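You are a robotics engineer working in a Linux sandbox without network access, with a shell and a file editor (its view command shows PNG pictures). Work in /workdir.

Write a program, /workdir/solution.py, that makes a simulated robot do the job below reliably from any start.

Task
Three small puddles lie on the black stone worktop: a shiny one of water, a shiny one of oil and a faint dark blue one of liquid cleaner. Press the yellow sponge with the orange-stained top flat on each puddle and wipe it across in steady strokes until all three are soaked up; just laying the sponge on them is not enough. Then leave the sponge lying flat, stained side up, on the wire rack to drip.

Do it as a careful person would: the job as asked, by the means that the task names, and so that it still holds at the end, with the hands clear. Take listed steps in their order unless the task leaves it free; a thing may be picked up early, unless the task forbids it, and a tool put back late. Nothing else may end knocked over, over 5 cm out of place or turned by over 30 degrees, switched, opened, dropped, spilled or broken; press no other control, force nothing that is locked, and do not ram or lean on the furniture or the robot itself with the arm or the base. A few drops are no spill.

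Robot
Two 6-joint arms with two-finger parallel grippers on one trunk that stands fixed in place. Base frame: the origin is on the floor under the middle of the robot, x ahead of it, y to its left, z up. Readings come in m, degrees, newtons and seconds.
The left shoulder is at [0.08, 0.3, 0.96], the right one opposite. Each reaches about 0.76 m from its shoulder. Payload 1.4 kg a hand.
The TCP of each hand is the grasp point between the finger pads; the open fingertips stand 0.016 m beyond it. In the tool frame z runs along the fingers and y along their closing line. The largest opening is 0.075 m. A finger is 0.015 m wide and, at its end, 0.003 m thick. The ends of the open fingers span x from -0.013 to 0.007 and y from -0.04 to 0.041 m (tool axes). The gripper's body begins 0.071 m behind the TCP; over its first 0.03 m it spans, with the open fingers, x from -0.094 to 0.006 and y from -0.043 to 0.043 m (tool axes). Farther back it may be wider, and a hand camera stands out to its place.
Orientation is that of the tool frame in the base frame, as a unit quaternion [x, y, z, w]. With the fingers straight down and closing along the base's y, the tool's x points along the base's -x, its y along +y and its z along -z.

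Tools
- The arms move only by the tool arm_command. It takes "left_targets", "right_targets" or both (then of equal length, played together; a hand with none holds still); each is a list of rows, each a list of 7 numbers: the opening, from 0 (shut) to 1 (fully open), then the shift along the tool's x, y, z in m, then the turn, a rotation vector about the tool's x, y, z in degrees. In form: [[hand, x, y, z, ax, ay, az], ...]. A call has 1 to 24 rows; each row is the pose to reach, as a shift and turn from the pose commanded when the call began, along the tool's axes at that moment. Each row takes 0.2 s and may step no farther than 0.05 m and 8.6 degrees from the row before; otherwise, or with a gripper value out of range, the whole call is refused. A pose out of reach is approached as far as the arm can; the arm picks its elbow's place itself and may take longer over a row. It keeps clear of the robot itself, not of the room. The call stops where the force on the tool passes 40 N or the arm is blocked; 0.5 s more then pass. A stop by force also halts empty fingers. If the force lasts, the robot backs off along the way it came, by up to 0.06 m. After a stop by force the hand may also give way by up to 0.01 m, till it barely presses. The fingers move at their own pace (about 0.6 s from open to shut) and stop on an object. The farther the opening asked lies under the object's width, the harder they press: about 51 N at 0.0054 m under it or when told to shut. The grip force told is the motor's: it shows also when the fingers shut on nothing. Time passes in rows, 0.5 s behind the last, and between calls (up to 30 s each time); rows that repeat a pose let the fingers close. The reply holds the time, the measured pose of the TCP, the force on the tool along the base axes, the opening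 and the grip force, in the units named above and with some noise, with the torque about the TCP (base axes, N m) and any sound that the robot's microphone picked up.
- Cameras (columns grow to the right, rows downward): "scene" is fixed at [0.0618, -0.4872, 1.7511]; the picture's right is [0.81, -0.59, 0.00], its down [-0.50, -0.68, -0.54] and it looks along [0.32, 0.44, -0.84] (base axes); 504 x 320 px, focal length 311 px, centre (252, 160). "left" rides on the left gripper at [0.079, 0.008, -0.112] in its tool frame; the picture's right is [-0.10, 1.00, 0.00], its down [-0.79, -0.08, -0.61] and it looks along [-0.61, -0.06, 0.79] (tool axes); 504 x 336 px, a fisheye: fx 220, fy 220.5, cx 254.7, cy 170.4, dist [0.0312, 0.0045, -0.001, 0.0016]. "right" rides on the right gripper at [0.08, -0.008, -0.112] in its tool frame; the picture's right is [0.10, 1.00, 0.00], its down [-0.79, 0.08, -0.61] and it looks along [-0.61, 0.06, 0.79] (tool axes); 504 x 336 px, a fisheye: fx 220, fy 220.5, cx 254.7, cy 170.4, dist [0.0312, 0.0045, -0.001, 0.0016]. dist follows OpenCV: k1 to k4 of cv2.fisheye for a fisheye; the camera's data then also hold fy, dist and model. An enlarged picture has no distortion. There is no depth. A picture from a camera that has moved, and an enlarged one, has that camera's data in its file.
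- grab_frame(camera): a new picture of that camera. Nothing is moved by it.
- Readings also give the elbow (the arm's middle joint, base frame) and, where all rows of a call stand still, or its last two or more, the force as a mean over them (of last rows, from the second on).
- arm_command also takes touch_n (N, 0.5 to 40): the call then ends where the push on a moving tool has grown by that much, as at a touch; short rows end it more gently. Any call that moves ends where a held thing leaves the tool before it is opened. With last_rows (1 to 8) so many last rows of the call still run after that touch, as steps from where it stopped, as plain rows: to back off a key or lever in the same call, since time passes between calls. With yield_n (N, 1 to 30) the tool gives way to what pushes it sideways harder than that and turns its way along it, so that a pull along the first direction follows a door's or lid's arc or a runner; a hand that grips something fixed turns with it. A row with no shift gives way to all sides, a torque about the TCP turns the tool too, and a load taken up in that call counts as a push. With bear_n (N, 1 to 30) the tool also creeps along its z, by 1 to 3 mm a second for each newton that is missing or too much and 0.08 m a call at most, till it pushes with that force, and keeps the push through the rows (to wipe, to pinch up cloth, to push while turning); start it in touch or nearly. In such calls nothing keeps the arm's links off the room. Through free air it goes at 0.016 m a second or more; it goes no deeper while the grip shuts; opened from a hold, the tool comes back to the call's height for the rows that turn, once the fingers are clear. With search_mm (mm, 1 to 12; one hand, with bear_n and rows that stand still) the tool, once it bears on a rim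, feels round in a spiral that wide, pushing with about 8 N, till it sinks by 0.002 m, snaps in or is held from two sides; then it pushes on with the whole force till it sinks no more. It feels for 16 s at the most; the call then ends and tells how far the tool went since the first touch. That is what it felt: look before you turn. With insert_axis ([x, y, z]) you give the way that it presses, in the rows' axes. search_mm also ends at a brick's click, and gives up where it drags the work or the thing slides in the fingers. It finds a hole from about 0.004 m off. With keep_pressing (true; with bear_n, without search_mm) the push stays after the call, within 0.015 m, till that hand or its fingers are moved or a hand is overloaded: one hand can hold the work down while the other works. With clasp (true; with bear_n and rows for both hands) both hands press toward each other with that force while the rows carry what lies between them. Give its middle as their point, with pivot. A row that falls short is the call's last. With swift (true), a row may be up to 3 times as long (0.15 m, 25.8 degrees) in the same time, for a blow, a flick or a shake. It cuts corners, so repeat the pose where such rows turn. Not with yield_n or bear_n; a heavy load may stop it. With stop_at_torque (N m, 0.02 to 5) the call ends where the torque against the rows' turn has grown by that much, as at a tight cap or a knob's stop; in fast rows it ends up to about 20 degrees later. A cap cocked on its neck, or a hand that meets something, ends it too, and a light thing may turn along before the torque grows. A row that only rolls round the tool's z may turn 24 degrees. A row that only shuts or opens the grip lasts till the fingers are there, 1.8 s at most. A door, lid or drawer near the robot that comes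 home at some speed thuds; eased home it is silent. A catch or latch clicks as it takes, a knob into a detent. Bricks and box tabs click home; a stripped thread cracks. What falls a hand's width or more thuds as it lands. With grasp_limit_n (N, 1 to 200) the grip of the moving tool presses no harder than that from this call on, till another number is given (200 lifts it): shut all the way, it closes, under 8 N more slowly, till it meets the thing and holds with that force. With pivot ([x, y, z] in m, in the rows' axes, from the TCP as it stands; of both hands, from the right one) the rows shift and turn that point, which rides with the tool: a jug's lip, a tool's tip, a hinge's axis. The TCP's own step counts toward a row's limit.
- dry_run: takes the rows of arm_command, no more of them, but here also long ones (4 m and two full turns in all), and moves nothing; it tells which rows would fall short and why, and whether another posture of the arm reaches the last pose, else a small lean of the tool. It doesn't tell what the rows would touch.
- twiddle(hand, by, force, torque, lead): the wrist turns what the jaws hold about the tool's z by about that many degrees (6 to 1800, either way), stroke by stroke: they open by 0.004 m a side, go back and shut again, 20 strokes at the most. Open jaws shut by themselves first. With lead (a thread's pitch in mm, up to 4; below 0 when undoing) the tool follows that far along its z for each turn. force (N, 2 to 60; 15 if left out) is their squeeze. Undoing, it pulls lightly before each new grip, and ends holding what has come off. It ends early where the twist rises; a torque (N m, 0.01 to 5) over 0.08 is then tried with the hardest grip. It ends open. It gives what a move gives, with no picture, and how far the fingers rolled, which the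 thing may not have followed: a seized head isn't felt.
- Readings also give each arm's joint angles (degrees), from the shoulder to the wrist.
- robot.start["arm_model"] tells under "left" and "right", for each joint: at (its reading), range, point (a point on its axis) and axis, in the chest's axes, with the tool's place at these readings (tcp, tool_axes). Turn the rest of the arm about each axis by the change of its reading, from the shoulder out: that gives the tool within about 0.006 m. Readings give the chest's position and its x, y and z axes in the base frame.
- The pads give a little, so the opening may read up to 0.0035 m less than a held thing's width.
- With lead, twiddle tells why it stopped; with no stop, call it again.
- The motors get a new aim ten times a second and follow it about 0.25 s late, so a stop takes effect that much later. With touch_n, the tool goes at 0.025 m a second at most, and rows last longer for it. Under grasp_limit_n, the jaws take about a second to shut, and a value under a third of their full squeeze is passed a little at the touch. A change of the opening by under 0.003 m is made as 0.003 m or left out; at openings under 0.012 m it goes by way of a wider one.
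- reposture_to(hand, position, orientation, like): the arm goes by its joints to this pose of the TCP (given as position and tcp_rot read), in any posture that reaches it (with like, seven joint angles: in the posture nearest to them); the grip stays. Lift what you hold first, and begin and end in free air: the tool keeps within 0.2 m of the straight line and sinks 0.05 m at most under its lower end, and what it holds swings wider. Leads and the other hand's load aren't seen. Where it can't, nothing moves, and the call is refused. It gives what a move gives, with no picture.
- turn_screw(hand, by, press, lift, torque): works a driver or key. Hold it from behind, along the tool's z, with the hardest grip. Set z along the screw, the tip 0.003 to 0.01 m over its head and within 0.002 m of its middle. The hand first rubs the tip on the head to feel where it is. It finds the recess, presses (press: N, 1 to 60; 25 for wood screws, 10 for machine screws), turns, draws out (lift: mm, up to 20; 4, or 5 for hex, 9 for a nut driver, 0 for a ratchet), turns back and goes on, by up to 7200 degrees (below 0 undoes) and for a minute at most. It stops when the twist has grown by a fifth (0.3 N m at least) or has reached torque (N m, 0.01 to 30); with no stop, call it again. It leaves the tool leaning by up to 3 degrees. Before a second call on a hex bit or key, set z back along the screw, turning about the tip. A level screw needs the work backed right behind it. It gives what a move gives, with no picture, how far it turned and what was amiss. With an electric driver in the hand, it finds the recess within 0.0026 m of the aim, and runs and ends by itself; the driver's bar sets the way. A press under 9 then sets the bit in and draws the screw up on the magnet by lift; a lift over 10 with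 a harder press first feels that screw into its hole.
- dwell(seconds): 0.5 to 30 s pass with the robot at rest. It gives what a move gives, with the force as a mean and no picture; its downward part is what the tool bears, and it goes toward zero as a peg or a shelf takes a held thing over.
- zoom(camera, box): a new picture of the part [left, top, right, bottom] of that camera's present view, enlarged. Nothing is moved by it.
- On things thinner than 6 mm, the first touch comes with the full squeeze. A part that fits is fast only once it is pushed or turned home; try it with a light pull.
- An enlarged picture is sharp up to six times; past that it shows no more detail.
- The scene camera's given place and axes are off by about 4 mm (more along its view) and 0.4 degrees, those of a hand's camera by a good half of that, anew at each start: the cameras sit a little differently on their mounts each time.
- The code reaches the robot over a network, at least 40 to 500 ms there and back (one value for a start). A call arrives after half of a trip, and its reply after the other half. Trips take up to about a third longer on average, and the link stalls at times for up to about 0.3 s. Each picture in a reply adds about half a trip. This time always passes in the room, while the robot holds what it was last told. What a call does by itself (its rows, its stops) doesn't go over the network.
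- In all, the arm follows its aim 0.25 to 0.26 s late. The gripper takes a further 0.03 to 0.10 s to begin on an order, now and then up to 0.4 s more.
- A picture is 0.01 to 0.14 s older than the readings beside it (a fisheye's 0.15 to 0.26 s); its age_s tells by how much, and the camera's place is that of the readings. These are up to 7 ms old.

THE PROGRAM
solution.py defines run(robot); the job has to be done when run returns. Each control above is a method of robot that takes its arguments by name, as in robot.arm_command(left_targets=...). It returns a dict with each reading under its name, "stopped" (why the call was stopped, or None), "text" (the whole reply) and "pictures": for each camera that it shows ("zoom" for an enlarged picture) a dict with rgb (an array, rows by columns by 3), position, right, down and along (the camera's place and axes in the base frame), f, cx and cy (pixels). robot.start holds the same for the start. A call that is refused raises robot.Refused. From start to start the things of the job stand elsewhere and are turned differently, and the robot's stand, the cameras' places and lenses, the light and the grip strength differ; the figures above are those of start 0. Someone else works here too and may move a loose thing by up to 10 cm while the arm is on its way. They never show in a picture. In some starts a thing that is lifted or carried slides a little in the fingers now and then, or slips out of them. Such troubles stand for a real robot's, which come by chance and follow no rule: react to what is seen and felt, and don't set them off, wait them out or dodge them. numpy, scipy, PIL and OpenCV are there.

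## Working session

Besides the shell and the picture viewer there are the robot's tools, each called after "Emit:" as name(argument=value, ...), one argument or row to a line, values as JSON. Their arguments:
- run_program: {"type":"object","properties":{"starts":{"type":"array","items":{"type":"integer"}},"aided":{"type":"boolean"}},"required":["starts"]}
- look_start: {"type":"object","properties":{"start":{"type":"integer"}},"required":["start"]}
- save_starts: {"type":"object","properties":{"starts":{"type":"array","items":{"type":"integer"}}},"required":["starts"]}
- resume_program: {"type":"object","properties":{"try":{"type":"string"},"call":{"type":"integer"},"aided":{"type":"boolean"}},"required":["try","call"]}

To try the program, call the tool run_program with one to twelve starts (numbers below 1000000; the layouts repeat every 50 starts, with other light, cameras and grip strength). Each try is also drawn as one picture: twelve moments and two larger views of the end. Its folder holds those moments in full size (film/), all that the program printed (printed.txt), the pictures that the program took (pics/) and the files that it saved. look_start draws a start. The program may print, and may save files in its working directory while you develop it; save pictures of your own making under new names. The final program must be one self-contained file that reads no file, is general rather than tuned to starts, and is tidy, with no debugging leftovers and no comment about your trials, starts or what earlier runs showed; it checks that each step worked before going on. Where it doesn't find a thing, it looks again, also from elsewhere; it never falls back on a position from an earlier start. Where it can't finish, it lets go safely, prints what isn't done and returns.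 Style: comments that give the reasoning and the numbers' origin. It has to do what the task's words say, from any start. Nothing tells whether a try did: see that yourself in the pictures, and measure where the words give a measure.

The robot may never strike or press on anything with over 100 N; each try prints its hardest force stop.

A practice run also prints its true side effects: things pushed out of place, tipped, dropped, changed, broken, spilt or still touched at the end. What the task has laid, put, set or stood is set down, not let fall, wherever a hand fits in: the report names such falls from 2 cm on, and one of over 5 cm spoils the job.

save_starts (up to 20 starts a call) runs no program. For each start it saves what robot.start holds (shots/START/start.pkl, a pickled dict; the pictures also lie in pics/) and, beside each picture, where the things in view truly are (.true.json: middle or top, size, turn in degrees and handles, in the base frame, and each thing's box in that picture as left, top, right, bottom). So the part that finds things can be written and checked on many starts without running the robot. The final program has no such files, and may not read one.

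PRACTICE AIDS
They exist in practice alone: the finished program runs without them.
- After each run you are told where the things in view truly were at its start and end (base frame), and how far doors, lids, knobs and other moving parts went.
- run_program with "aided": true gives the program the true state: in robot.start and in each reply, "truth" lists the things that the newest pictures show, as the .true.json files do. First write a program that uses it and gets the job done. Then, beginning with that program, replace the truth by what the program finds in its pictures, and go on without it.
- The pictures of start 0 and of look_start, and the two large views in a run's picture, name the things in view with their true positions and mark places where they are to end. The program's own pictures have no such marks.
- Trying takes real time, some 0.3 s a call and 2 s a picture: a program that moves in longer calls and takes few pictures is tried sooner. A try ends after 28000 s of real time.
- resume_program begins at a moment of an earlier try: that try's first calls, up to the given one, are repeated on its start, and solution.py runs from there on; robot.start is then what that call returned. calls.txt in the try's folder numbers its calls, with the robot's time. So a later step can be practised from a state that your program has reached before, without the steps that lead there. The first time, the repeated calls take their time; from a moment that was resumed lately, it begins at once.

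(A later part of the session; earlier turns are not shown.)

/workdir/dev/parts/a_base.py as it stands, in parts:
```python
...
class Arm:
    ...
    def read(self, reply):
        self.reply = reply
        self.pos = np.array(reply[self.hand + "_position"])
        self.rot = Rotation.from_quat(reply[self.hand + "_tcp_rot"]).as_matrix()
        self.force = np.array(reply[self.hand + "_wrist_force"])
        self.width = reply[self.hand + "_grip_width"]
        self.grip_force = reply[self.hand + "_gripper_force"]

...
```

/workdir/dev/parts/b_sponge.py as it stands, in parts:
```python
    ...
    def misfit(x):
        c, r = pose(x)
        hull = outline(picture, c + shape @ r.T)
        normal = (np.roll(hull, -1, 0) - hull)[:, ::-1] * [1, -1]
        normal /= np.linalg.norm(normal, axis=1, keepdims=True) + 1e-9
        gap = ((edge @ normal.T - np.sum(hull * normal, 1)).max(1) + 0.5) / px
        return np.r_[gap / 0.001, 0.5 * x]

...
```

```bash
cd /workdir/dev; ls -la . parts; cat parts/a_base.py; cat parts/dev.py
```

```text
.:
total 76
drwxr-xr-x 3 agent agent 4096 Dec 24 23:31 .
drwxr-xr-x 8 agent agent 4096 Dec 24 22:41 ..
-rw-r--r-- 1 agent agent 1477 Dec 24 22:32 common.py
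-rw-r--r-- 1 agent agent  987 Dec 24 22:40 e1.py
-rw-r--r-- 1 agent agent 1150 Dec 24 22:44 e2.py
-rw-r--r-- 1 agent agent 1045 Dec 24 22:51 e3.py
-rw-r--r-- 1 agent agent  796 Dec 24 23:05 e4.py
-rw-r--r-- 1 agent agent 1351 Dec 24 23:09 e5.py
-rw-r--r-- 1 agent agent 2532 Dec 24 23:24 e6.py
-rw-r--r-- 1 agent agent 1760 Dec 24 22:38 kin.py
-rw-r--r-- 1 agent agent 3365 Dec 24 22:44 lib0.py
drwxr-xr-x 2 agent agent 4096 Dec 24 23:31 parts
-rw-r--r-- 1 agent agent  888 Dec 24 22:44 sheet.py
-rw-r--r-- 1 agent agent  880 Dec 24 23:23 t_col.py
-rw-r--r-- 1 agent agent 1910 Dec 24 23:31 t_fit.py
-rw-r--r-- 1 agent agent  408 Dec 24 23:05 t_ik.py
-rw-r--r-- 1 agent agent 1121 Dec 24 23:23 t_plan.py
-rw-r--r-- 1 agent agent  833 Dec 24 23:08 v1.py

parts:
total 24
drwxr-xr-x 2 agent agent 4096 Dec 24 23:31 .
drwxr-xr-x 3 agent agent 4096 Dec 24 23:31 ..
-rw-r--r-- 1 agent agent 6199 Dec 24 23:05 a_base.py
-rw-r--r-- 1 agent agent 3624 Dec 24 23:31 b_sponge.py
-rw-r--r-- 1 agent agent 1488 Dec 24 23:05 dev.py
import numpy as np
import cv2
from scipy import ndimage
from scipy.optimize import least_squares
from scipy.spatial.transform import Rotation

TABLE = 0.900
OPENING = 0.075
UP = np.array([0.0, 0.0, 1.0])


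def turn(axis, degrees):
    return Rotation.from_euler(axis, degrees, degrees=True).as_matrix()


def tool_rotation(heading, tilt, lean=0.0):
    return turn("z", heading) @ turn("x", lean) @ turn("y", -tilt) @ np.diag([-1.0, 1.0, -1.0])


def unit(heading):
    return np.array([np.cos(np.radians(heading)), np.sin(np.radians(heading)), 0.0])


def angle_between(a, b):
    return np.degrees(Rotation.from_matrix(a.T @ b).magnitude())


class Linkage:
    def __init__(self, start, hand):
        model = start["arm_model"][hand]
        point = np.array(model["point"]) + start["chest position"]
        axis = np.array(model["axis"])
        self.range = np.array(model["range"])
        self.base = point[0]
        self.shoulder_out = np.linalg.norm((point[1] - point[0])[:2])
        self.shoulder_z = point[1][2]
        upper, fore = point[3] - point[1], point[4] - point[3]
        self.upper, self.fore = np.linalg.norm(upper), np.linalg.norm(fore)
        self.elbow_zero = model["at"][3] - np.degrees(np.arccos(upper @ fore / self.upper / self.fore))
        wrist = point[6] + axis[6] * ((point[5] - point[6]) @ axis[6])
        self.wrist_link = np.linalg.norm(wrist - point[4])
        self.wrist_in_tool = np.array(model["tool_axes"]) @ (wrist - model["tcp"] - start["chest position"])

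    def solve(self, pos, rot):
        wrist = pos + rot @ self.wrist_in_tool
        out = (wrist - self.base) * [1, 1, 0]
        radius = np.linalg.norm(out)
        out /= radius
        side = np.cross(UP, out)
        z = rot[:, 2]
        yaw = np.arcsin(np.clip(z @ side, -1, 1))
        pitch = np.arctan2(z @ out, -z[2])
        r = radius - self.wrist_link * np.sin(pitch) - self.shoulder_out
        h = wrist[2] + self.wrist_link * np.cos(pitch) - self.shoulder_z
        span = np.hypot(r, h)
        bend = np.arccos(np.clip((span**2 - self.upper**2 - self.fore**2) / (2 * self.upper * self.fore), -1, 1))
        shoulder = np.arctan2(r, h) - np.arctan2(self.fore * np.sin(bend), self.upper + self.fore * np.cos(bend))
        level = side - z * (z @ side)
        roll = np.arctan2(np.cross(level, rot[:, 1]) @ z, level @ rot[:, 1])
        shoulder, elbow = np.degrees(shoulder), np.degrees(bend) + self.elbow_zero
        return self.upper + self.fore - span, np.array([shoulder, elbow, 180 - np.degrees(pitch) - shoulder - elbow, 90 - np.degrees(yaw), np.degrees(roll)])

    def spare(self, pos, rot):
        """Reach left over at this pose (m); a degree from a joint's limit counts as 2 mm."""
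        slack, joints = self.solve(pos, rot)
        low, high = self.range[[1, 4, 5, 6]].T
        joints = joints[[0, 2, 3, 4]]
        return min(slack, 0.002 * np.min(np.minimum(joints - low, high - joints)))


class Arm:
    def __init__(self, robot, hand):
        self.robot, self.hand = robot, hand
        self.linkage = Linkage(robot.start, hand)
        self.outward = 1 if hand == "left" else -1
        self.read(robot.start)
        self.opening = float(np.clip(self.width / OPENING, 0, 1))
        self.resync()

    def read(self, reply):
        self.reply = reply
        self.pos = np.array(reply[self.hand + "_position"])
        self.rot = Rotation.from_quat(reply[self.hand + "_tcp_rot"]).as_matrix()
        self.force = np.array(reply[self.hand + "_wrist_force"])
        self.width = reply[self.hand + "_grip_width"]
        self.grip_force = reply[self.hand + "_gripper_force"]

    def resync(self):
        self.aim_pos, self.aim_rot = self.pos.copy(), self.rot.copy()

    def follow(self, poses, speed=0.2, settle=0, **options):
        steps = []
        pos0, rot0 = self.aim_pos, self.aim_rot
        for pos, rot in poses:
            spin = Rotation.from_matrix(rot0.T @ rot).as_rotvec()
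            n = int(np.ceil(max(np.linalg.norm(pos - pos0) / (0.2 * speed), np.degrees(np.linalg.norm(spin)) / 7, 1e-6)))
            steps += [(pos0 + (pos - pos0) * k / n, rot0 @ Rotation.from_rotvec(spin * k / n).as_matrix()) for k in range(1, n + 1)]
            pos0, rot0 = pos, rot
        steps += [(pos0, rot0)] * settle
        for first in range(0, len(steps), 24):
            chunk = steps[first:first + 24]
            rows = [[self.opening, *(self.aim_rot.T @ (pos - self.aim_pos)).tolist(),
                     *Rotation.from_matrix(self.aim_rot.T @ rot).as_rotvec(degrees=True).tolist()] for pos, rot in chunk]
            self.read(self.robot.arm_command(**{self.hand + "_targets": rows}, **options))
            self.aim_pos, self.aim_rot = chunk[-1]
            show(self)  # DEV
            if self.reply["stopped"]:
                self.resync()
                return False
        return True

    def move(self, pos, rot=None, **options):
        return self.follow([(np.asarray(pos, float), self.aim_rot if rot is None else rot)], **options)

    def set_opening(self, opening, rows=1, **options):
        self.opening = opening
        return self.follow([], settle=rows, **options)

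    def bearing(self, pos):
        d = pos - self.linkage.base
        return np.degrees(np.arctan2(d[1], d[0]))

    def drawn_in(self, bearing):
        return (self.linkage.base * [1, 1, 0] + 0.28 * unit(bearing) + 1.04 * UP), tool_rotation(bearing, 12)

    def swing_to(self, bearing):
        now = self.bearing(self.aim_pos)
        n = 1 + int(abs(bearing - now) / 25)
        return self.follow([self.drawn_in(b) for b in np.linspace(now, bearing, n + 1)], speed=0.22)


def project(picture, points):
    d = np.asarray(points, float) - picture["position"]
    x, y, z = d @ picture["right"], d @ picture["down"], d @ picture["along"]
    if picture.get("model") == "fisheye":
        r = np.hypot(x, y) + 1e-12
        theta = np.arctan2(r, z)
        scale = theta * (1 + sum(k * theta ** (2 * i + 2) for i, k in enumerate(picture["dist"]))) / r
    else:
        scale = 1 / np.maximum(z, 1e-3)
    return np.stack([picture["cx"] + picture["f"] * x * scale, picture["cy"] + picture.get("fy", picture["f"]) * y * scale], -1)
def show(s,tag=''):
    z=s.rot[:,2]; y=s.rot[:,1]; r=s.reply
    dv=Rotation.from_matrix(s.rot@s.aim_rot.T).as_rotvec(degrees=True)
    print(f"  {s.hand[0]} t={r['clock']:.1f} p={np.round(s.pos,3).tolist()} off={np.round(1000*(s.pos-s.aim_pos)).astype(int).tolist()} rot={np.round(dv).astype(int).tolist()} tilt={np.degrees(np.arccos(-z[2])):.0f} hd={np.degrees(np.arctan2(-y[0],y[1])):.0f} F={s.force.tolist()} w={s.width} gf={s.grip_force}"+(f" STOP {r['stopped']}" if r['stopped'] else ''))
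def tr(r,name='sponge'):
    for t in r.get('truth',[]):
        if t['name']==name and 'centre' in t: return t
def true_pose(t):
    c=np.array(t['corners'])[:,:2]; e=c[0]-c[1]; f=c[1]-c[2]
    if np.linalg.norm(f)>np.linalg.norm(e): e=f
    h=np.degrees(np.arctan2(e[1],e[0])); h=(h+60)%180-60
    return np.array(t['centre']),h
def zoom_at(robot,c,half,hz=0.0):
    sc=robot.start['pictures']['scene']
    uv=project(sc,[np.array(c)+[a*half,b*half,d*hz] for a in(-1,1) for b in(-1,1) for d in (-1,1)])
    box=[int(max(0,uv[:,0].min())),int(max(0,uv[:,1].min())),int(min(504,uv[:,0].max())),int(min(320,uv[:,1].max()))]
    if box[2]-box[0]<10 or box[3]-box[1]<10: return {}
    return robot.zoom(camera='scene',box=box)
def peek(robot,a,half=0.07,c=None):
    r=zoom_at(robot,a.pos if c is None else c,half,0.02); t=tr(r)
    if t: print('     truth',t['centre'],round(true_pose(t)[1],1),t['top_z'],[c[2] for c in t['corners']],'rel',np.round(np.array(t['centre'])-a.pos,4))
    return r
```

```bash
cd /workdir/dev; cat parts/b_sponge.py; cat t_fit.py; cat common.py
```

```text
SPONGE = np.array([0.090, 0.060, 0.031])


def ground_point(picture, pixel, height):
    """Where the ray through a pixel of an undistorted picture meets a level plane."""
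    ray = (np.asarray(picture["along"])
           + np.asarray(picture["right"]) * (pixel[0] - picture["cx"]) / picture["f"]
           + np.asarray(picture["down"]) * (pixel[1] - picture["cy"]) / picture["f"])
    return picture["position"] + ray * (height - picture["position"][2]) / min(ray[2], -1e-3)


def sponge_shape(size=SPONGE, radius=0.006, bevel=0.002):
    arcs = [(sx * (size[0] / 2 - radius + (radius - inset) * np.cos(a)),
             sy * (size[1] / 2 - radius + (radius - inset) * np.sin(a)),
             sz * (size[2] / 2 - bevel + inset))
            for sx in (-1, 1) for sy in (-1, 1) for sz in (-1, 1)
            for inset in (0, bevel) for a in np.radians([0, 30, 60, 90])]
    return np.array(arcs)


def warm_mask(rgb, blur):
    red, green, blue = np.moveaxis(cv2.GaussianBlur(rgb.astype(np.float32), (0, 0), blur), -1, 0)
    chroma = np.maximum(red, green) - blue
    return chroma, (chroma > 0.40 * red) & (chroma > 30) & (red > 0.75 * green)


def sponge_mask(picture, centre):
    px = picture["f"] / ((centre - picture["position"]) @ picture["along"])
    chroma, warm = warm_mask(picture["rgb"], max(0.6, 0.0004 * px))
    u, v = project(picture, centre)
    rows, cols = np.indices(warm.shape)
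    near = np.hypot(cols - u, rows - v) < 0.045 * px
    if (warm & near).sum() < 0.0005 * px**2:
        return None
    mask = warm & (chroma > 0.45 * np.percentile(chroma[warm & near], 70))
    disc = lambda size: cv2.getStructuringElement(cv2.MORPH_ELLIPSE, (int(size * px) | 1,) * 2)
    mask = cv2.morphologyEx(mask.astype(np.uint8), cv2.MORPH_OPEN, disc(0.002))
    mask = ndimage.binary_fill_holes(cv2.morphologyEx(mask, cv2.MORPH_CLOSE, disc(0.007)))
    labels, count = ndimage.label(cv2.morphologyEx(mask.astype(np.uint8), cv2.MORPH_OPEN, disc(0.008)))
    if count == 0:
        return None
    return labels == 1 + np.argmax(ndimage.sum(near, labels, np.arange(1, count + 1)))


def outline(picture, points):
    return cv2.convexHull(project(picture, points).astype(np.float32))[:, 0].astype(float)


def filled(shape, polygon):
    return cv2.fillConvexPoly(np.zeros(shape, np.uint8), np.round((polygon - 0.5) * 16).astype(np.int32), 1, shift=4) > 0


def fit_box(picture, mask, centre, rot, spread, size=SPONGE):
    shape = sponge_shape(size)
    px = picture["f"] / ((centre - picture["position"]) @ picture["along"])
    edge = max(cv2.findContours(mask.astype(np.uint8), cv2.RETR_EXTERNAL, cv2.CHAIN_APPROX_NONE)[0], key=len)[:, 0]
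    edge = edge[np.all((edge > 0) & (edge < np.array(mask.shape[::-1]) - 1), axis=1)] + 0.5
    edge = edge[np.linspace(0, len(edge) - 1, 120).astype(int)]

    def pose(x):
        x = x * spread
        return centre + x[:3], Rotation.from_rotvec(x[3:], degrees=True).as_matrix() @ rot

    def misfit(x):
        c, r = pose(x)
        hull = outline(picture, c + shape @ r.T)
        normal = (np.roll(hull, -1, 0) - hull)[:, ::-1] * [1, -1]
        normal /= np.linalg.norm(normal, axis=1, keepdims=True) + 1e-9
        gap = ((edge @ normal.T - np.sum(hull * normal, 1)).max(1) + 0.5) / px
        return np.r_[gap / 0.001, 0.5 * x]

    x = np.full(6, 1e-3)
    for scale in (4.0, 0.7):
        x = least_squares(lambda x: misfit(x - 10), x + 10, loss="cauchy", f_scale=scale, diff_step=1e-3, max_nfev=30).x - 10
    c, r = pose(x)
    model = filled(mask.shape, outline(picture, c + shape @ r.T))
    return c, r, (model & mask).sum() / (model | mask).sum()
import glob,json,time
from common import loadpic,tile,save
for f in ['a_base','dev','b_sponge']: exec(open(f'parts/{f}.py').read())
def LP(f):
    p=loadpic(f)
    for k in ('position','right','down','along'): p[k]=np.array(p[k])
    return p
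def draw(p,m,c,r,tag):
    im=p['rgb'].copy(); cv2.drawContours(im,cv2.findContours(m.astype(np.uint8),0,1)[0],-1,(255,0,255),1)
    cv2.polylines(im,[np.round(outline(p,c+sponge_shape()@r.T)-0.5).astype(np.int32)],True,(0,255,255),1)
    ys,xs=np.nonzero(m); im=im[max(0,ys.min()-15):ys.max()+15,max(0,xs.min()-15):xs.max()+15]
    s=min(260/im.shape[1],220/im.shape[0]); im=cv2.resize(im,None,fx=s,fy=s,interpolation=cv2.INTER_AREA)
    o=np.zeros((220,260,3),np.uint8); o[:im.shape[0],:im.shape[1]]=im; cv2.putText(o,tag,(3,14),0,0.5,(255,255,0),1); return o
if __name__=='__main__':
  ims=[]
  for d in sorted(glob.glob('../runs/010*')):
    log=json.load(open(d+'/log.json')); c,h=true_pose(tr(log))
    z=sorted(glob.glob(d+'/pics/*zoom.png'))
    s=d[-3:]
    for f in z[-3:-1]:
        p=LP(f); m=sponge_mask(p,c); t=time.time()
        c2,r2,iou=fit_box(p,m,c,turn('z',h),np.array([.02,.02,.01,4,4,8]))
        s+=f" | d={np.round(1000*(c2-c),1)} r={np.round(Rotation.from_matrix(turn('z',h).T@r2).as_rotvec(degrees=True),1)} iou={iou:.2f}"
        ims.append(draw(p,m,c2,r2,d[-3:]))
    p=LP(z[2]); uv=project(p,c)
    for f in z[:6]:
        p=LP(f); uv=project(p,c)
        if 70<uv[0]<p['rgb'].shape[1]-70 and 50<uv[1]<p['rgb'].shape[0]-50:
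            m=sponge_mask(p,c); c2,r2,iou=fit_box(p,m,c,turn('z',h),np.array([.02,.02,.0005,.1,.1,20]))
            s+=f" || d={np.round(1000*(c2-c)[:2],1)} r={np.round(Rotation.from_matrix(turn('z',h).T@r2).as_rotvec(degrees=True)[2],1)} iou={iou:.2f}"; ims.append(draw(p,m,c2,r2,d[-3:])); break
    else: ims.append(np.zeros_like(ims[0]))
    print(s,round(time.time()-t,2))
  save('../view/a.png',tile(ims,6))
import pickle, json, numpy as np, cv2
def load(i): return pickle.load(open(f'/workdir/shots/{i}/start.pkl','rb'))
def truth(i,c='scene'): return json.load(open(f'/workdir/shots/{i}/pics/000_{c}.true.json'))['things']
def project(p, P):
    d=np.asarray(P,float)-np.asarray(p['position'])
    x=d@np.asarray(p['right']); y=d@np.asarray(p['down']); z=d@np.asarray(p['along'])
    if p.get('model')=='fisheye':
        r=np.hypot(x,y)+1e-12; th=np.arctan2(r,z); k=p['dist']
        td=th*(1+k[0]*th**2+k[1]*th**4+k[2]*th**6+k[3]*th**8)
        return p['cx']+p['f']*td*x/r, p['cy']+p['fy']*td*y/r, th<1.35
    ok=z>0.01; z=np.where(ok,z,1)
    return p['cx']+p['f']*x/z, p['cy']+p.get('fy',p['f'])*y/z, ok
def ortho(p,z=0.9,x=(0.3,0.8),y=(-0.35,0.35),res=0.001,interp=cv2.INTER_CUBIC):
    xs=np.arange(x[1],x[0],-res); ys=np.arange(y[1],y[0],-res)
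    X,Y=np.meshgrid(xs,ys,indexing='ij')
    u,v,ok=project(p,np.stack([X,Y,np.full_like(X,z)],-1))
    u=np.where(ok,u,-10)
    return cv2.remap(p['rgb'],(u-0.5).astype(np.float32),(v-0.5).astype(np.float32),interp)
def loadpic(path):
    p=json.load(open(path[:-4]+'.json')); p['rgb']=cv2.imread(path)[:,:,::-1].copy(); return p
def gam(im,g=0.6): return (255*(im/255.)**g).astype(np.uint8)
def tile(ims,n):
    ims=list(ims)
    while len(ims)%n: ims.append(np.zeros_like(ims[0]))
    return np.vstack([np.hstack(ims[i:i+n]) for i in range(0,len(ims),n)])
def save(path,im): cv2.imwrite(path,np.ascontiguousarray(im[:,:,::-1]))
```

```bash
cd /workdir/dev; cat t_plan.py; cat e5.py; cat e6.py; ls ../runs
```

```text
from common import load,truth
exec(open('parts/a_base.py').read()); exec(open('parts/dev.py').read())
def cam_clear(pos,rot): return (pos+rot@[0.086,0,-0.121])[2]-0.016-TABLE
def plans(L,c,a):
    out=[]
    for h0 in (a,a+180):
        for s in (0.005,0.015,0.025,0.033):
            for d in (0,-7,7,-14,14):
                if abs(d)>7 and s<0.03: continue
                for lean in (0,-6,6,-12,12):
                    for t in range(-20,57,2):
                        R=tool_rotation(h0+d,t,lean); p=np.r_[c[:2],0.927]-s*unit(h0)
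                        if L.spare(p+0.028*UP,R)<0.004 or L.spare(p,R)<0.004 or cam_clear(p,R)<0.012: continue
                        out.append((s*200+abs(d)*0.5+abs(lean)*0.5+max(0,t-44)*0.5,(h0+180)%360-180,s,d,lean,t)); break
    return sorted(out)
s=load(0); LR=Linkage(s,'right'); LL=Linkage(s,'left')
for i in [0,3,5,6,14,15,16,17,19,28,29,30,32,33,38,39,40,45,46,48]:
    c,a=true_pose([x for x in truth(i) if x['name']=='sponge'][0])
    print(i,c[:2],round(a),'R',[np.round(p,3).tolist() for p in plans(LR,c,a)[:1]],'L',[np.round(p,3).tolist() for p in plans(LL,c,a)[:1]])
def run(robot):
    a=Arm(robot,'right')
    c,h=true_pose(tr(robot.start)); T=42; R=tool_rotation(h,T)
    V=lambda:zoom_at(robot,(0.52,-0.085,0.9),0.135)
    V()
    a.opening=1.0
    a.swing_to(0)
    g=np.array([c[0],c[1]+0.003,0.926])
    a.move(g-0.07*R[:,2],R,settle=1)
    robot.grab_frame(camera='right')
    a.move(g,speed=0.06,settle=1)
    a.set_opening(0.0,8,grasp_limit_n=12)
    a.set_opening(0.0,4)
    peek(robot,a)
    a.move(a.aim_pos+[0,0,0.025],speed=0.08)
    R=tool_rotation(0,T)
    def wipe(x0,x1,ys,n,speed=0.05):
        a.move([x0,ys[0],0.95],R,speed=0.15)
        a.move([x0,ys[0],0.93],R,speed=0.06)
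        o=dict(bear_n=n,insert_axis=(R.T@-UP).tolist())
        a.follow([],settle=5,**o)
        peek(robot,a)
        for i,y in enumerate(ys):
            a.follow([(np.array([x0,y,0.93]),R),(np.array([x1,y,0.93]),R)],speed=speed,**o)
            if i==1: peek(robot,a)
            a.follow([(np.array([x0,y,0.93]),R)],speed=speed,**o)
            if i==1: peek(robot,a)
        a.move(a.aim_pos+[0,0,0.04],speed=0.08,settle=1); a.resync()
        a.move([0.42,-0.32,0.95],R)
        V()
    wipe(0.39,0.50,[-0.18,-0.152,-0.125],3)
    wipe(0.39,0.50,[-0.055,-0.03,-0.005],3)
    wipe(0.51,0.615,[-0.18,-0.147,-0.115],3)
    for p in [(0.455,-0.15),(0.455,-0.02),(0.595,-0.148)]:
        zoom_at(robot,(*p,0.9),0.065)
import json
def show(s,tag=''): pass
def cam_clear(pos,rot): return (pos+rot@[0.086,0,-0.121])[2]-0.016-TABLE
def plans(L,c,a):
    out=[]
    for h0 in (a,a+180):
        if np.cos(np.radians(h0))<-0.4: continue
        for s in (0.005,0.033):
            for d in (0,-14,14):
                if abs(d)>7 and s<0.03: continue
                for lean in (0,-12,12):
                    for t in range(20,57,2):
                        R=tool_rotation(h0+d,t,lean); p=np.r_[c[:2],0.927]-s*unit(h0)
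                        if L.spare(p+0.028*UP,R)<0.004: continue
                        if cam_clear(p,R)>0.012: out.append((s*200+abs(d)*0.5+abs(lean)*0.5+max(0,t-44)*0.5,p.tolist(),(h0+d+180)%360-180,t,lean))
                        break
    return sorted(out)
def hand_zoom(robot,hand,pic,c,half,hz=0.0):
    uv=project(pic,[np.array(c)+[a*half,b*half,d*hz] for a in(-1,1) for b in(-1,1) for d in (-1,1)])
    box=[int(max(0,uv[:,0].min())),int(max(0,uv[:,1].min())),int(min(504,uv[:,0].max())),int(min(336,uv[:,1].max()))]
    return robot.zoom(camera=hand,box=box)
def run(robot):
    log={}
    r=Arm(robot,'right'); l=Arm(robot,'left')
    for a in (r,l):
        if a.pos[2]<0.98: a.move([a.pos[0],a.pos[1],0.99])
        a.opening=1.0
        a.swing_to(70*a.outward)
    log['truth']=robot.grab_frame(camera='scene')['truth']
    for x in (0.45,0.67):
        for y in (-0.29,-0.07,0.15):
            zoom_at(robot,(x,y,0.9),0.11)
    r.swing_to(0)
    for p,h,t in [((0.40,-0.24,1.10),15,24),((0.42,-0.08,1.10),15,28)]:
        assert r.linkage.spare(np.array(p),tool_rotation(h,t))>0.003
        r.move(p,tool_rotation(h,t),settle=2)
        pic=robot.grab_frame(camera='right')['pictures']['right']
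        for y in (-0.15,0.02): hand_zoom(robot,'right',pic,(0.56,y,0.9),0.13)
    c,h=true_pose(tr(robot.grab_frame(camera='scene')) or tr({'truth':log['truth']}))
    best=min([(*plans(a.linkage,c,h)[0],a.hand) for a in (r,l) if plans(a.linkage,c,h)])
    a=r if best[-1]=='right' else l
    if a is l: r.swing_to(-50); l.swing_to(-10)
    p=np.array(best[1]); R=tool_rotation(*best[2:5]); log['plan']=best; log['poses']=[]
    rad=unit(a.bearing(p))
    for q in (p+0.06*UP-0.04*rad,p+0.03*UP):
        a.move(q,R,settle=2)
        rep=robot.grab_frame(camera=a.hand); pic=rep['pictures'][a.hand]
        hand_zoom(robot,a.hand,pic,c,0.06,0.02)
        log['poses'].append(dict(pos=a.pos.tolist(),rot=a.rot.tolist(),aim=q.tolist(),truth=tr(rep)))
    zoom_at(robot,c,0.08,0.03)
    json.dump(log,open('log.json','w'))
004_start10
005_start10
006_start10
007_start10
008_start0
008_start16
008_start4
008_start5
009_start10
010_start100
010_start102
010_start103
010_start105
010_start106
010_start108
010_start109
010_start113
010_start116
010_start117
010_start120
010_start125
```

```bash
cd /workdir/dev; python t_fit.py; ls ../runs/010_start100/pics; cat ../runs/010_start100/pics/*zoom.json | head -60
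```

```text
100 | d=[-9.6  7.3 19.1] r=[ 2.3 -0.9  0. ] iou=0.96 | d=[-6.4  9.4 14.3] r=[ 1.5 -1.2 -3.7] iou=0.93 || d=[11.4 18.4] r=0.4 iou=0.96 0.07
102 | d=[-5.6  2.4  6.7] r=[ 0.2 10.8  1. ] iou=0.88 | d=[-1.6  1.1  4. ] r=[-2.   9.5 -1.7] iou=0.89 || d=[ 13.5 -33.1] r=0.5 iou=0.96 0.07
103 | d=[-2.5 -2.5  6.7] r=[-3.7 -0.1  3.6] iou=0.94 | d=[ 0.3 -2.4  5.6] r=[-3.6 -0.   3.2] iou=0.93 || d=[-34.1 -31.1] r=0.7 iou=0.98 0.08
105 | d=[-4.4  4.   6.8] r=[4.1 9.8 5.3] iou=0.93 | d=[-2.4 -1.2  4.5] r=[-0.7  8.8 -5.5] iou=0.89 || d=[-22.5 -22.5] r=-0.4 iou=0.97 0.08
106 | d=[ 2.  -7.5  2. ] r=[-2.1  6.2 -0. ] iou=0.89 | d=[  1.7  -2.7 -11.7] r=[-1.4 19.5  1. ] iou=0.78 || d=[ 32.8 -21.4] r=0.7 iou=0.98 0.07
108 | d=[ 29.8  12.5 -27.6] r=[-5.2  6.8  4.5] iou=0.65 | d=[ 17.8  14.4 -22.6] r=[ 0.3 13.3 13.4] iou=0.73 || d=[15.4  7.6] r=-1.9 iou=0.97 0.09
109 | d=[-0.7  0.7 -0.2] r=[ 2.5 -2.3 -4.9] iou=0.91 | d=[-4.3  0.3  1.9] r=[ 3.3 -0.3 -4. ] iou=0.90 || d=[ 32.9 -27.4] r=-1.6 iou=0.97 0.08
113 | d=[10.6  2.1 -9.9] r=[-5.6 -9.9 -5.6] iou=0.91 | d=[-4.4 -2.8  4.4] r=[0.2 1.8 0.2] iou=0.88 0.06
116 | d=[ -7.5 -10.2   5. ] r=[ 1.  -0.5  0.4] iou=0.95 | d=[ 4.8  1.5 -1.9] r=[ -9.8  -5.  -14.4] iou=0.85 || d=[-30.8 -47.7] r=-1.3 iou=0.98 0.09
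117 | d=[ 0.6 10.5 -3.5] r=[  6.1 -13.5   4.7] iou=0.92 | d=[-0.6  8.1 -4.5] r=[  6.5 -12.   -3.9] iou=0.90 || d=[-30.3 -45.3] r=0.1 iou=0.96 0.08
120 | d=[-11.9   2.8   9.4] r=[ 1.8 -0.4  0.8] iou=0.92 | d=[-11.1   3.6   6.9] r=[ 1.7 -0.1  0.3] iou=0.92 || d=[-25.1 -43. ] r=1.0 iou=0.98 0.08
125 | d=[-8.3 -0.7  8.2] r=[ 3.3  0.9 -1.4] iou=0.93 | d=[-6.7  0.2  5.6] r=[ 2.5  0.9 -1.6] iou=0.92 || d=[-50.6 -49.6] r=1.6 iou=0.97 0.07
000_left.json
000_left.png
000_right.json
000_right.png
000_scene.json
000_scene.png
004_scene.json
004_scene.png
005_zoom.json
005_zoom.png
006_zoom.json
006_zoom.png
007_zoom.json
007_zoom.png
008_zoom.json
008_zoom.png
009_zoom.json
009_zoom.png
010_zoom.json
010_zoom.png
014_right.json
014_right.png
015_zoom.json
015_zoom.png
016_zoom.json
016_zoom.png
018_right.json
018_right.png
019_zoom.json
019_zoom.png
020_zoom.json
020_zoom.png
021_scene.json
021_scene.png
023_right.json
023_right.png
024_zoom.json
024_zoom.png
026_right.json
026_right.png
027_zoom.json
027_zoom.png
028_zoom.json
028_zoom.png
{"position": [0.7866, 0.4528, 1.737], "right": [-0.7846, 0.62, 0.0], "down": [0.4871, 0.6164, -0.6186], "along": [-0.3836, -0.4854, -0.7857], "f": 1602.5, "cx": 525.5, "cy": 294.0, "age_s": 0.049}{"position": [0.7866, 0.4528, 1.737], "right": [-0.7846, 0.62, 0.0], "down": [0.4871, 0.6164, -0.6186], "along": [-0.3836, -0.4854, -0.7857], "f": 1325.2, "cx": 327.4, "cy": 107.7, "age_s": 0.039}{"position": [0.7866, 0.4528, 1.737], "right": [-0.7846, 0.62, 0.0], "down": [0.4871, 0.6164, -0.6186], "along": [-0.3836, -0.4854, -0.7857], "f": 1068.3, "cx": 163.9, "cy": -47.1, "age_s": 0.038}{"position": [0.7866, 0.4528, 1.737], "right": [-0.7846, 0.62, 0.0], "down": [0.4871, 0.6164, -0.6186], "along": [-0.3836, -0.4854, -0.7857], "f": 1392.1, "cx": 733.6,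 "cy": 142.2, "age_s": 0.038}{"position": [0.7866, 0.4528, 1.737], "right": [-0.7846, 0.62, 0.0], "down": [0.4871, 0.6164, -0.6186], "along": [-0.3836, -0.4854, -0.7857], "f": 1120.5, "cx": 523.9, "cy": -18.2, "age_s": 0.038}{"position": [0.7866, 0.4528, 1.737], "right": [-0.7846, 0.62, 0.0], "down": [0.4871, 0.6164, -0.6186], "along": [-0.3836, -0.4854, -0.7857], "f": 1400.4, "cx": 409.7, "cy": -200.3, "age_s": 0.038}{"position": [0.2879, -0.2776, 1.1687], "right": [-0.3299, 0.943, -0.0437], "down": [0.4329, 0.1923, 0.8807], "along": [0.839, 0.2716, -0.4717], "f": 489.1, "cx": 149.4, "cy": 454.7, "age_s": 0.225}{"position": [0.2879, -0.2776, 1.1687], "right": [-0.3299, 0.943, -0.0437], "down": [0.4329, 0.1923, 0.8807], "along": [0.839, 0.2716, -0.4717], "f": 497.8, "cx": -34.7, "cy": 391.0, "age_s": 0.252}{"position": [0.3017, -0.1185, 1.1644], "right": [-0.3449, 0.9378, -0.0416], "down": [0.3678, 0.1758, 0.9132], "along": [0.8636, 0.2996, -0.4055], "f": 387.1, "cx": 404.6, "cy": 511.7, "age_s": 0.244}{"position": [0.3017, -0.1185, 1.1644], "right": [-0.3449, 0.9378, -0.0416], "down": [0.3678, 0.1758, 0.9132], "along": [0.8636, 0.2996, -0.4055], "f": 434.4, "cx": 134.7, "cy": 494.5, "age_s": 0.241}{"position": [0.4107, -0.0335, 1.0158], "right": [0.1654, 0.9838, -0.0687], "down": [0.1646, 0.0412, 0.9855], "along": [0.9724, -0.1744, -0.1552], "f": 483.0, "cx": 160.9, "cy": 482.4, "age_s": 0.25}{"position": [0.4484, -0.0153, 0.9857], "right": [0.1748, 0.9829, -0.0575], "down": [0.1495, 0.0312, 0.9883], "along": [0.9732, -0.1813, -0.1415], "f": 328.3, "cx": 261.3, "cy": 421.5, "age_s": 0.243}{"position": [0.7866, 0.4528, 1.737], "right": [-0.7846, 0.62, 0.0], "down": [0.4871, 0.6164, -0.6186], "along": [-0.3836, -0.4854, -0.7857], "f": 1364.5, "cx": 469.0, "cy": 3.2, "age_s":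 0.032}
```

```bash
cd /workdir/dev; python - <<'E'
s=open('parts/b_sponge.py').read()
s=s.replace("def misfit(x):","def misfit(x, scale):")
s=s.replace("return np.r_[gap / 0.001, 0.5 * x]","return np.r_[np.sign(gap) * np.sqrt(np.log1p((gap / scale) ** 2)) * 0.5, x]")
s=s.replace("for scale in (4.0, 0.7):","for scale in (0.004, 0.001):")
s=s.replace('''lambda x: misfit(x - 10), x + 10, loss="cauchy", f_scale=scale,''','lambda x: misfit(x - 10, scale), x + 10,')
open('parts/b_sponge.py','w').write(s)
E
python t_fit.py
```

```text
100 | d=[-9.4  7.4 18.9] r=[ 2.2 -0.8  0.1] iou=0.96 | d=[-5.7  9.9 13.8] r=[ 1.8 -1.3 -3. ] iou=0.93 || d=[ 1.4 -2.3] r=1.6 iou=0.93 0.07
102 | d=[-4.5  3.3  8.8] r=[1.  5.6 1.9] iou=0.86 | d=[-1.2  2.3  5.7] r=[-0.5  5.8  0.2] iou=0.88 || d=[2.3 0.4] r=-0.8 iou=0.92 0.07
103 | d=[-2.1 -2.3  6.5] r=[-3.5 -0.2  3.7] iou=0.94 | d=[ 0.6 -2.2  5.4] r=[-3.3 -0.1  3.5] iou=0.93 || d=[ 2.8 -4.3] r=-5.3 iou=0.89 0.1
105 | d=[-3.7  3.6  7.8] r=[3.1 7.5 4.7] iou=0.92 | d=[-1.   0.6  4. ] r=[ 0.4  8.9 -1.8] iou=0.89 || d=[-1.6 -9.3] r=-0.2 iou=0.93 0.07
106 | d=[ 2.5 -6.4  1.5] r=[-2.1  5.5 -0.2] iou=0.89 | d=[ 2.1 -6.8  2.8] r=[-0.9  3.2  2.1] iou=0.61 || d=[ 9.5 -1.1] r=0.4 iou=0.92 0.06
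108 | d=[ 27.9  12.2 -25.9] r=[-4.3  6.7  4.8] iou=0.65 | d=[ 21.2  12.6 -21. ] r=[-1.6  6.6  9.2] iou=0.72 || d=[1.7 0.8] r=-0.3 iou=0.96 0.08
109 | d=[-0.7  0.5 -0.2] r=[ 2.  -2.2 -5.5] iou=0.91 | d=[-1.1  2.3 -0.8] r=[ 2.6 -2.3 -4.5] iou=0.90 || d=[ 6.1 -6.8] r=0.4 iou=0.92 0.08
113 | d=[-5.  -3.8  4. ] r=[ 0.   0.3 -0.1] iou=0.90 | d=[-3.4 -2.6  3.5] r=[ 0.2  1.1 -0.1] iou=0.89 0.07
116 | d=[ -7.4 -10.    4.8] r=[ 0.9 -0.5  0.4] iou=0.95 | d=[ -5.8 -10.2   3.7] r=[1.5 0.1 1.2] iou=0.85 || d=[ -4.8 -14.3] r=3.2 iou=0.93 0.08
117 | d=[ 1.   9.  -0.8] r=[ 5.7 -6.8  4.6] iou=0.89 | d=[ 2.   8.2 -1.2] r=[ 2.8 -6.8  1. ] iou=0.88 || d=[-2.   0.8] r=4.5 iou=0.94 0.1
120 | d=[-11.2   2.9   9. ] r=[ 1.9 -0.6  0.8] iou=0.92 | d=[-10.6   3.8   6.6] r=[ 1.6 -0.3  0.4] iou=0.92 || d=[ 1.4 -8.8] r=-0.0 iou=0.89 0.1
125 | d=[-7.8 -0.6  7.8] r=[ 3.   0.7 -1.5] iou=0.93 | d=[-6.5  0.4  5.5] r=[ 2.3  0.8 -1.6] iou=0.92 || d=[-1.2 -1.4] r=-7.1 iou=0.89 0.08
```

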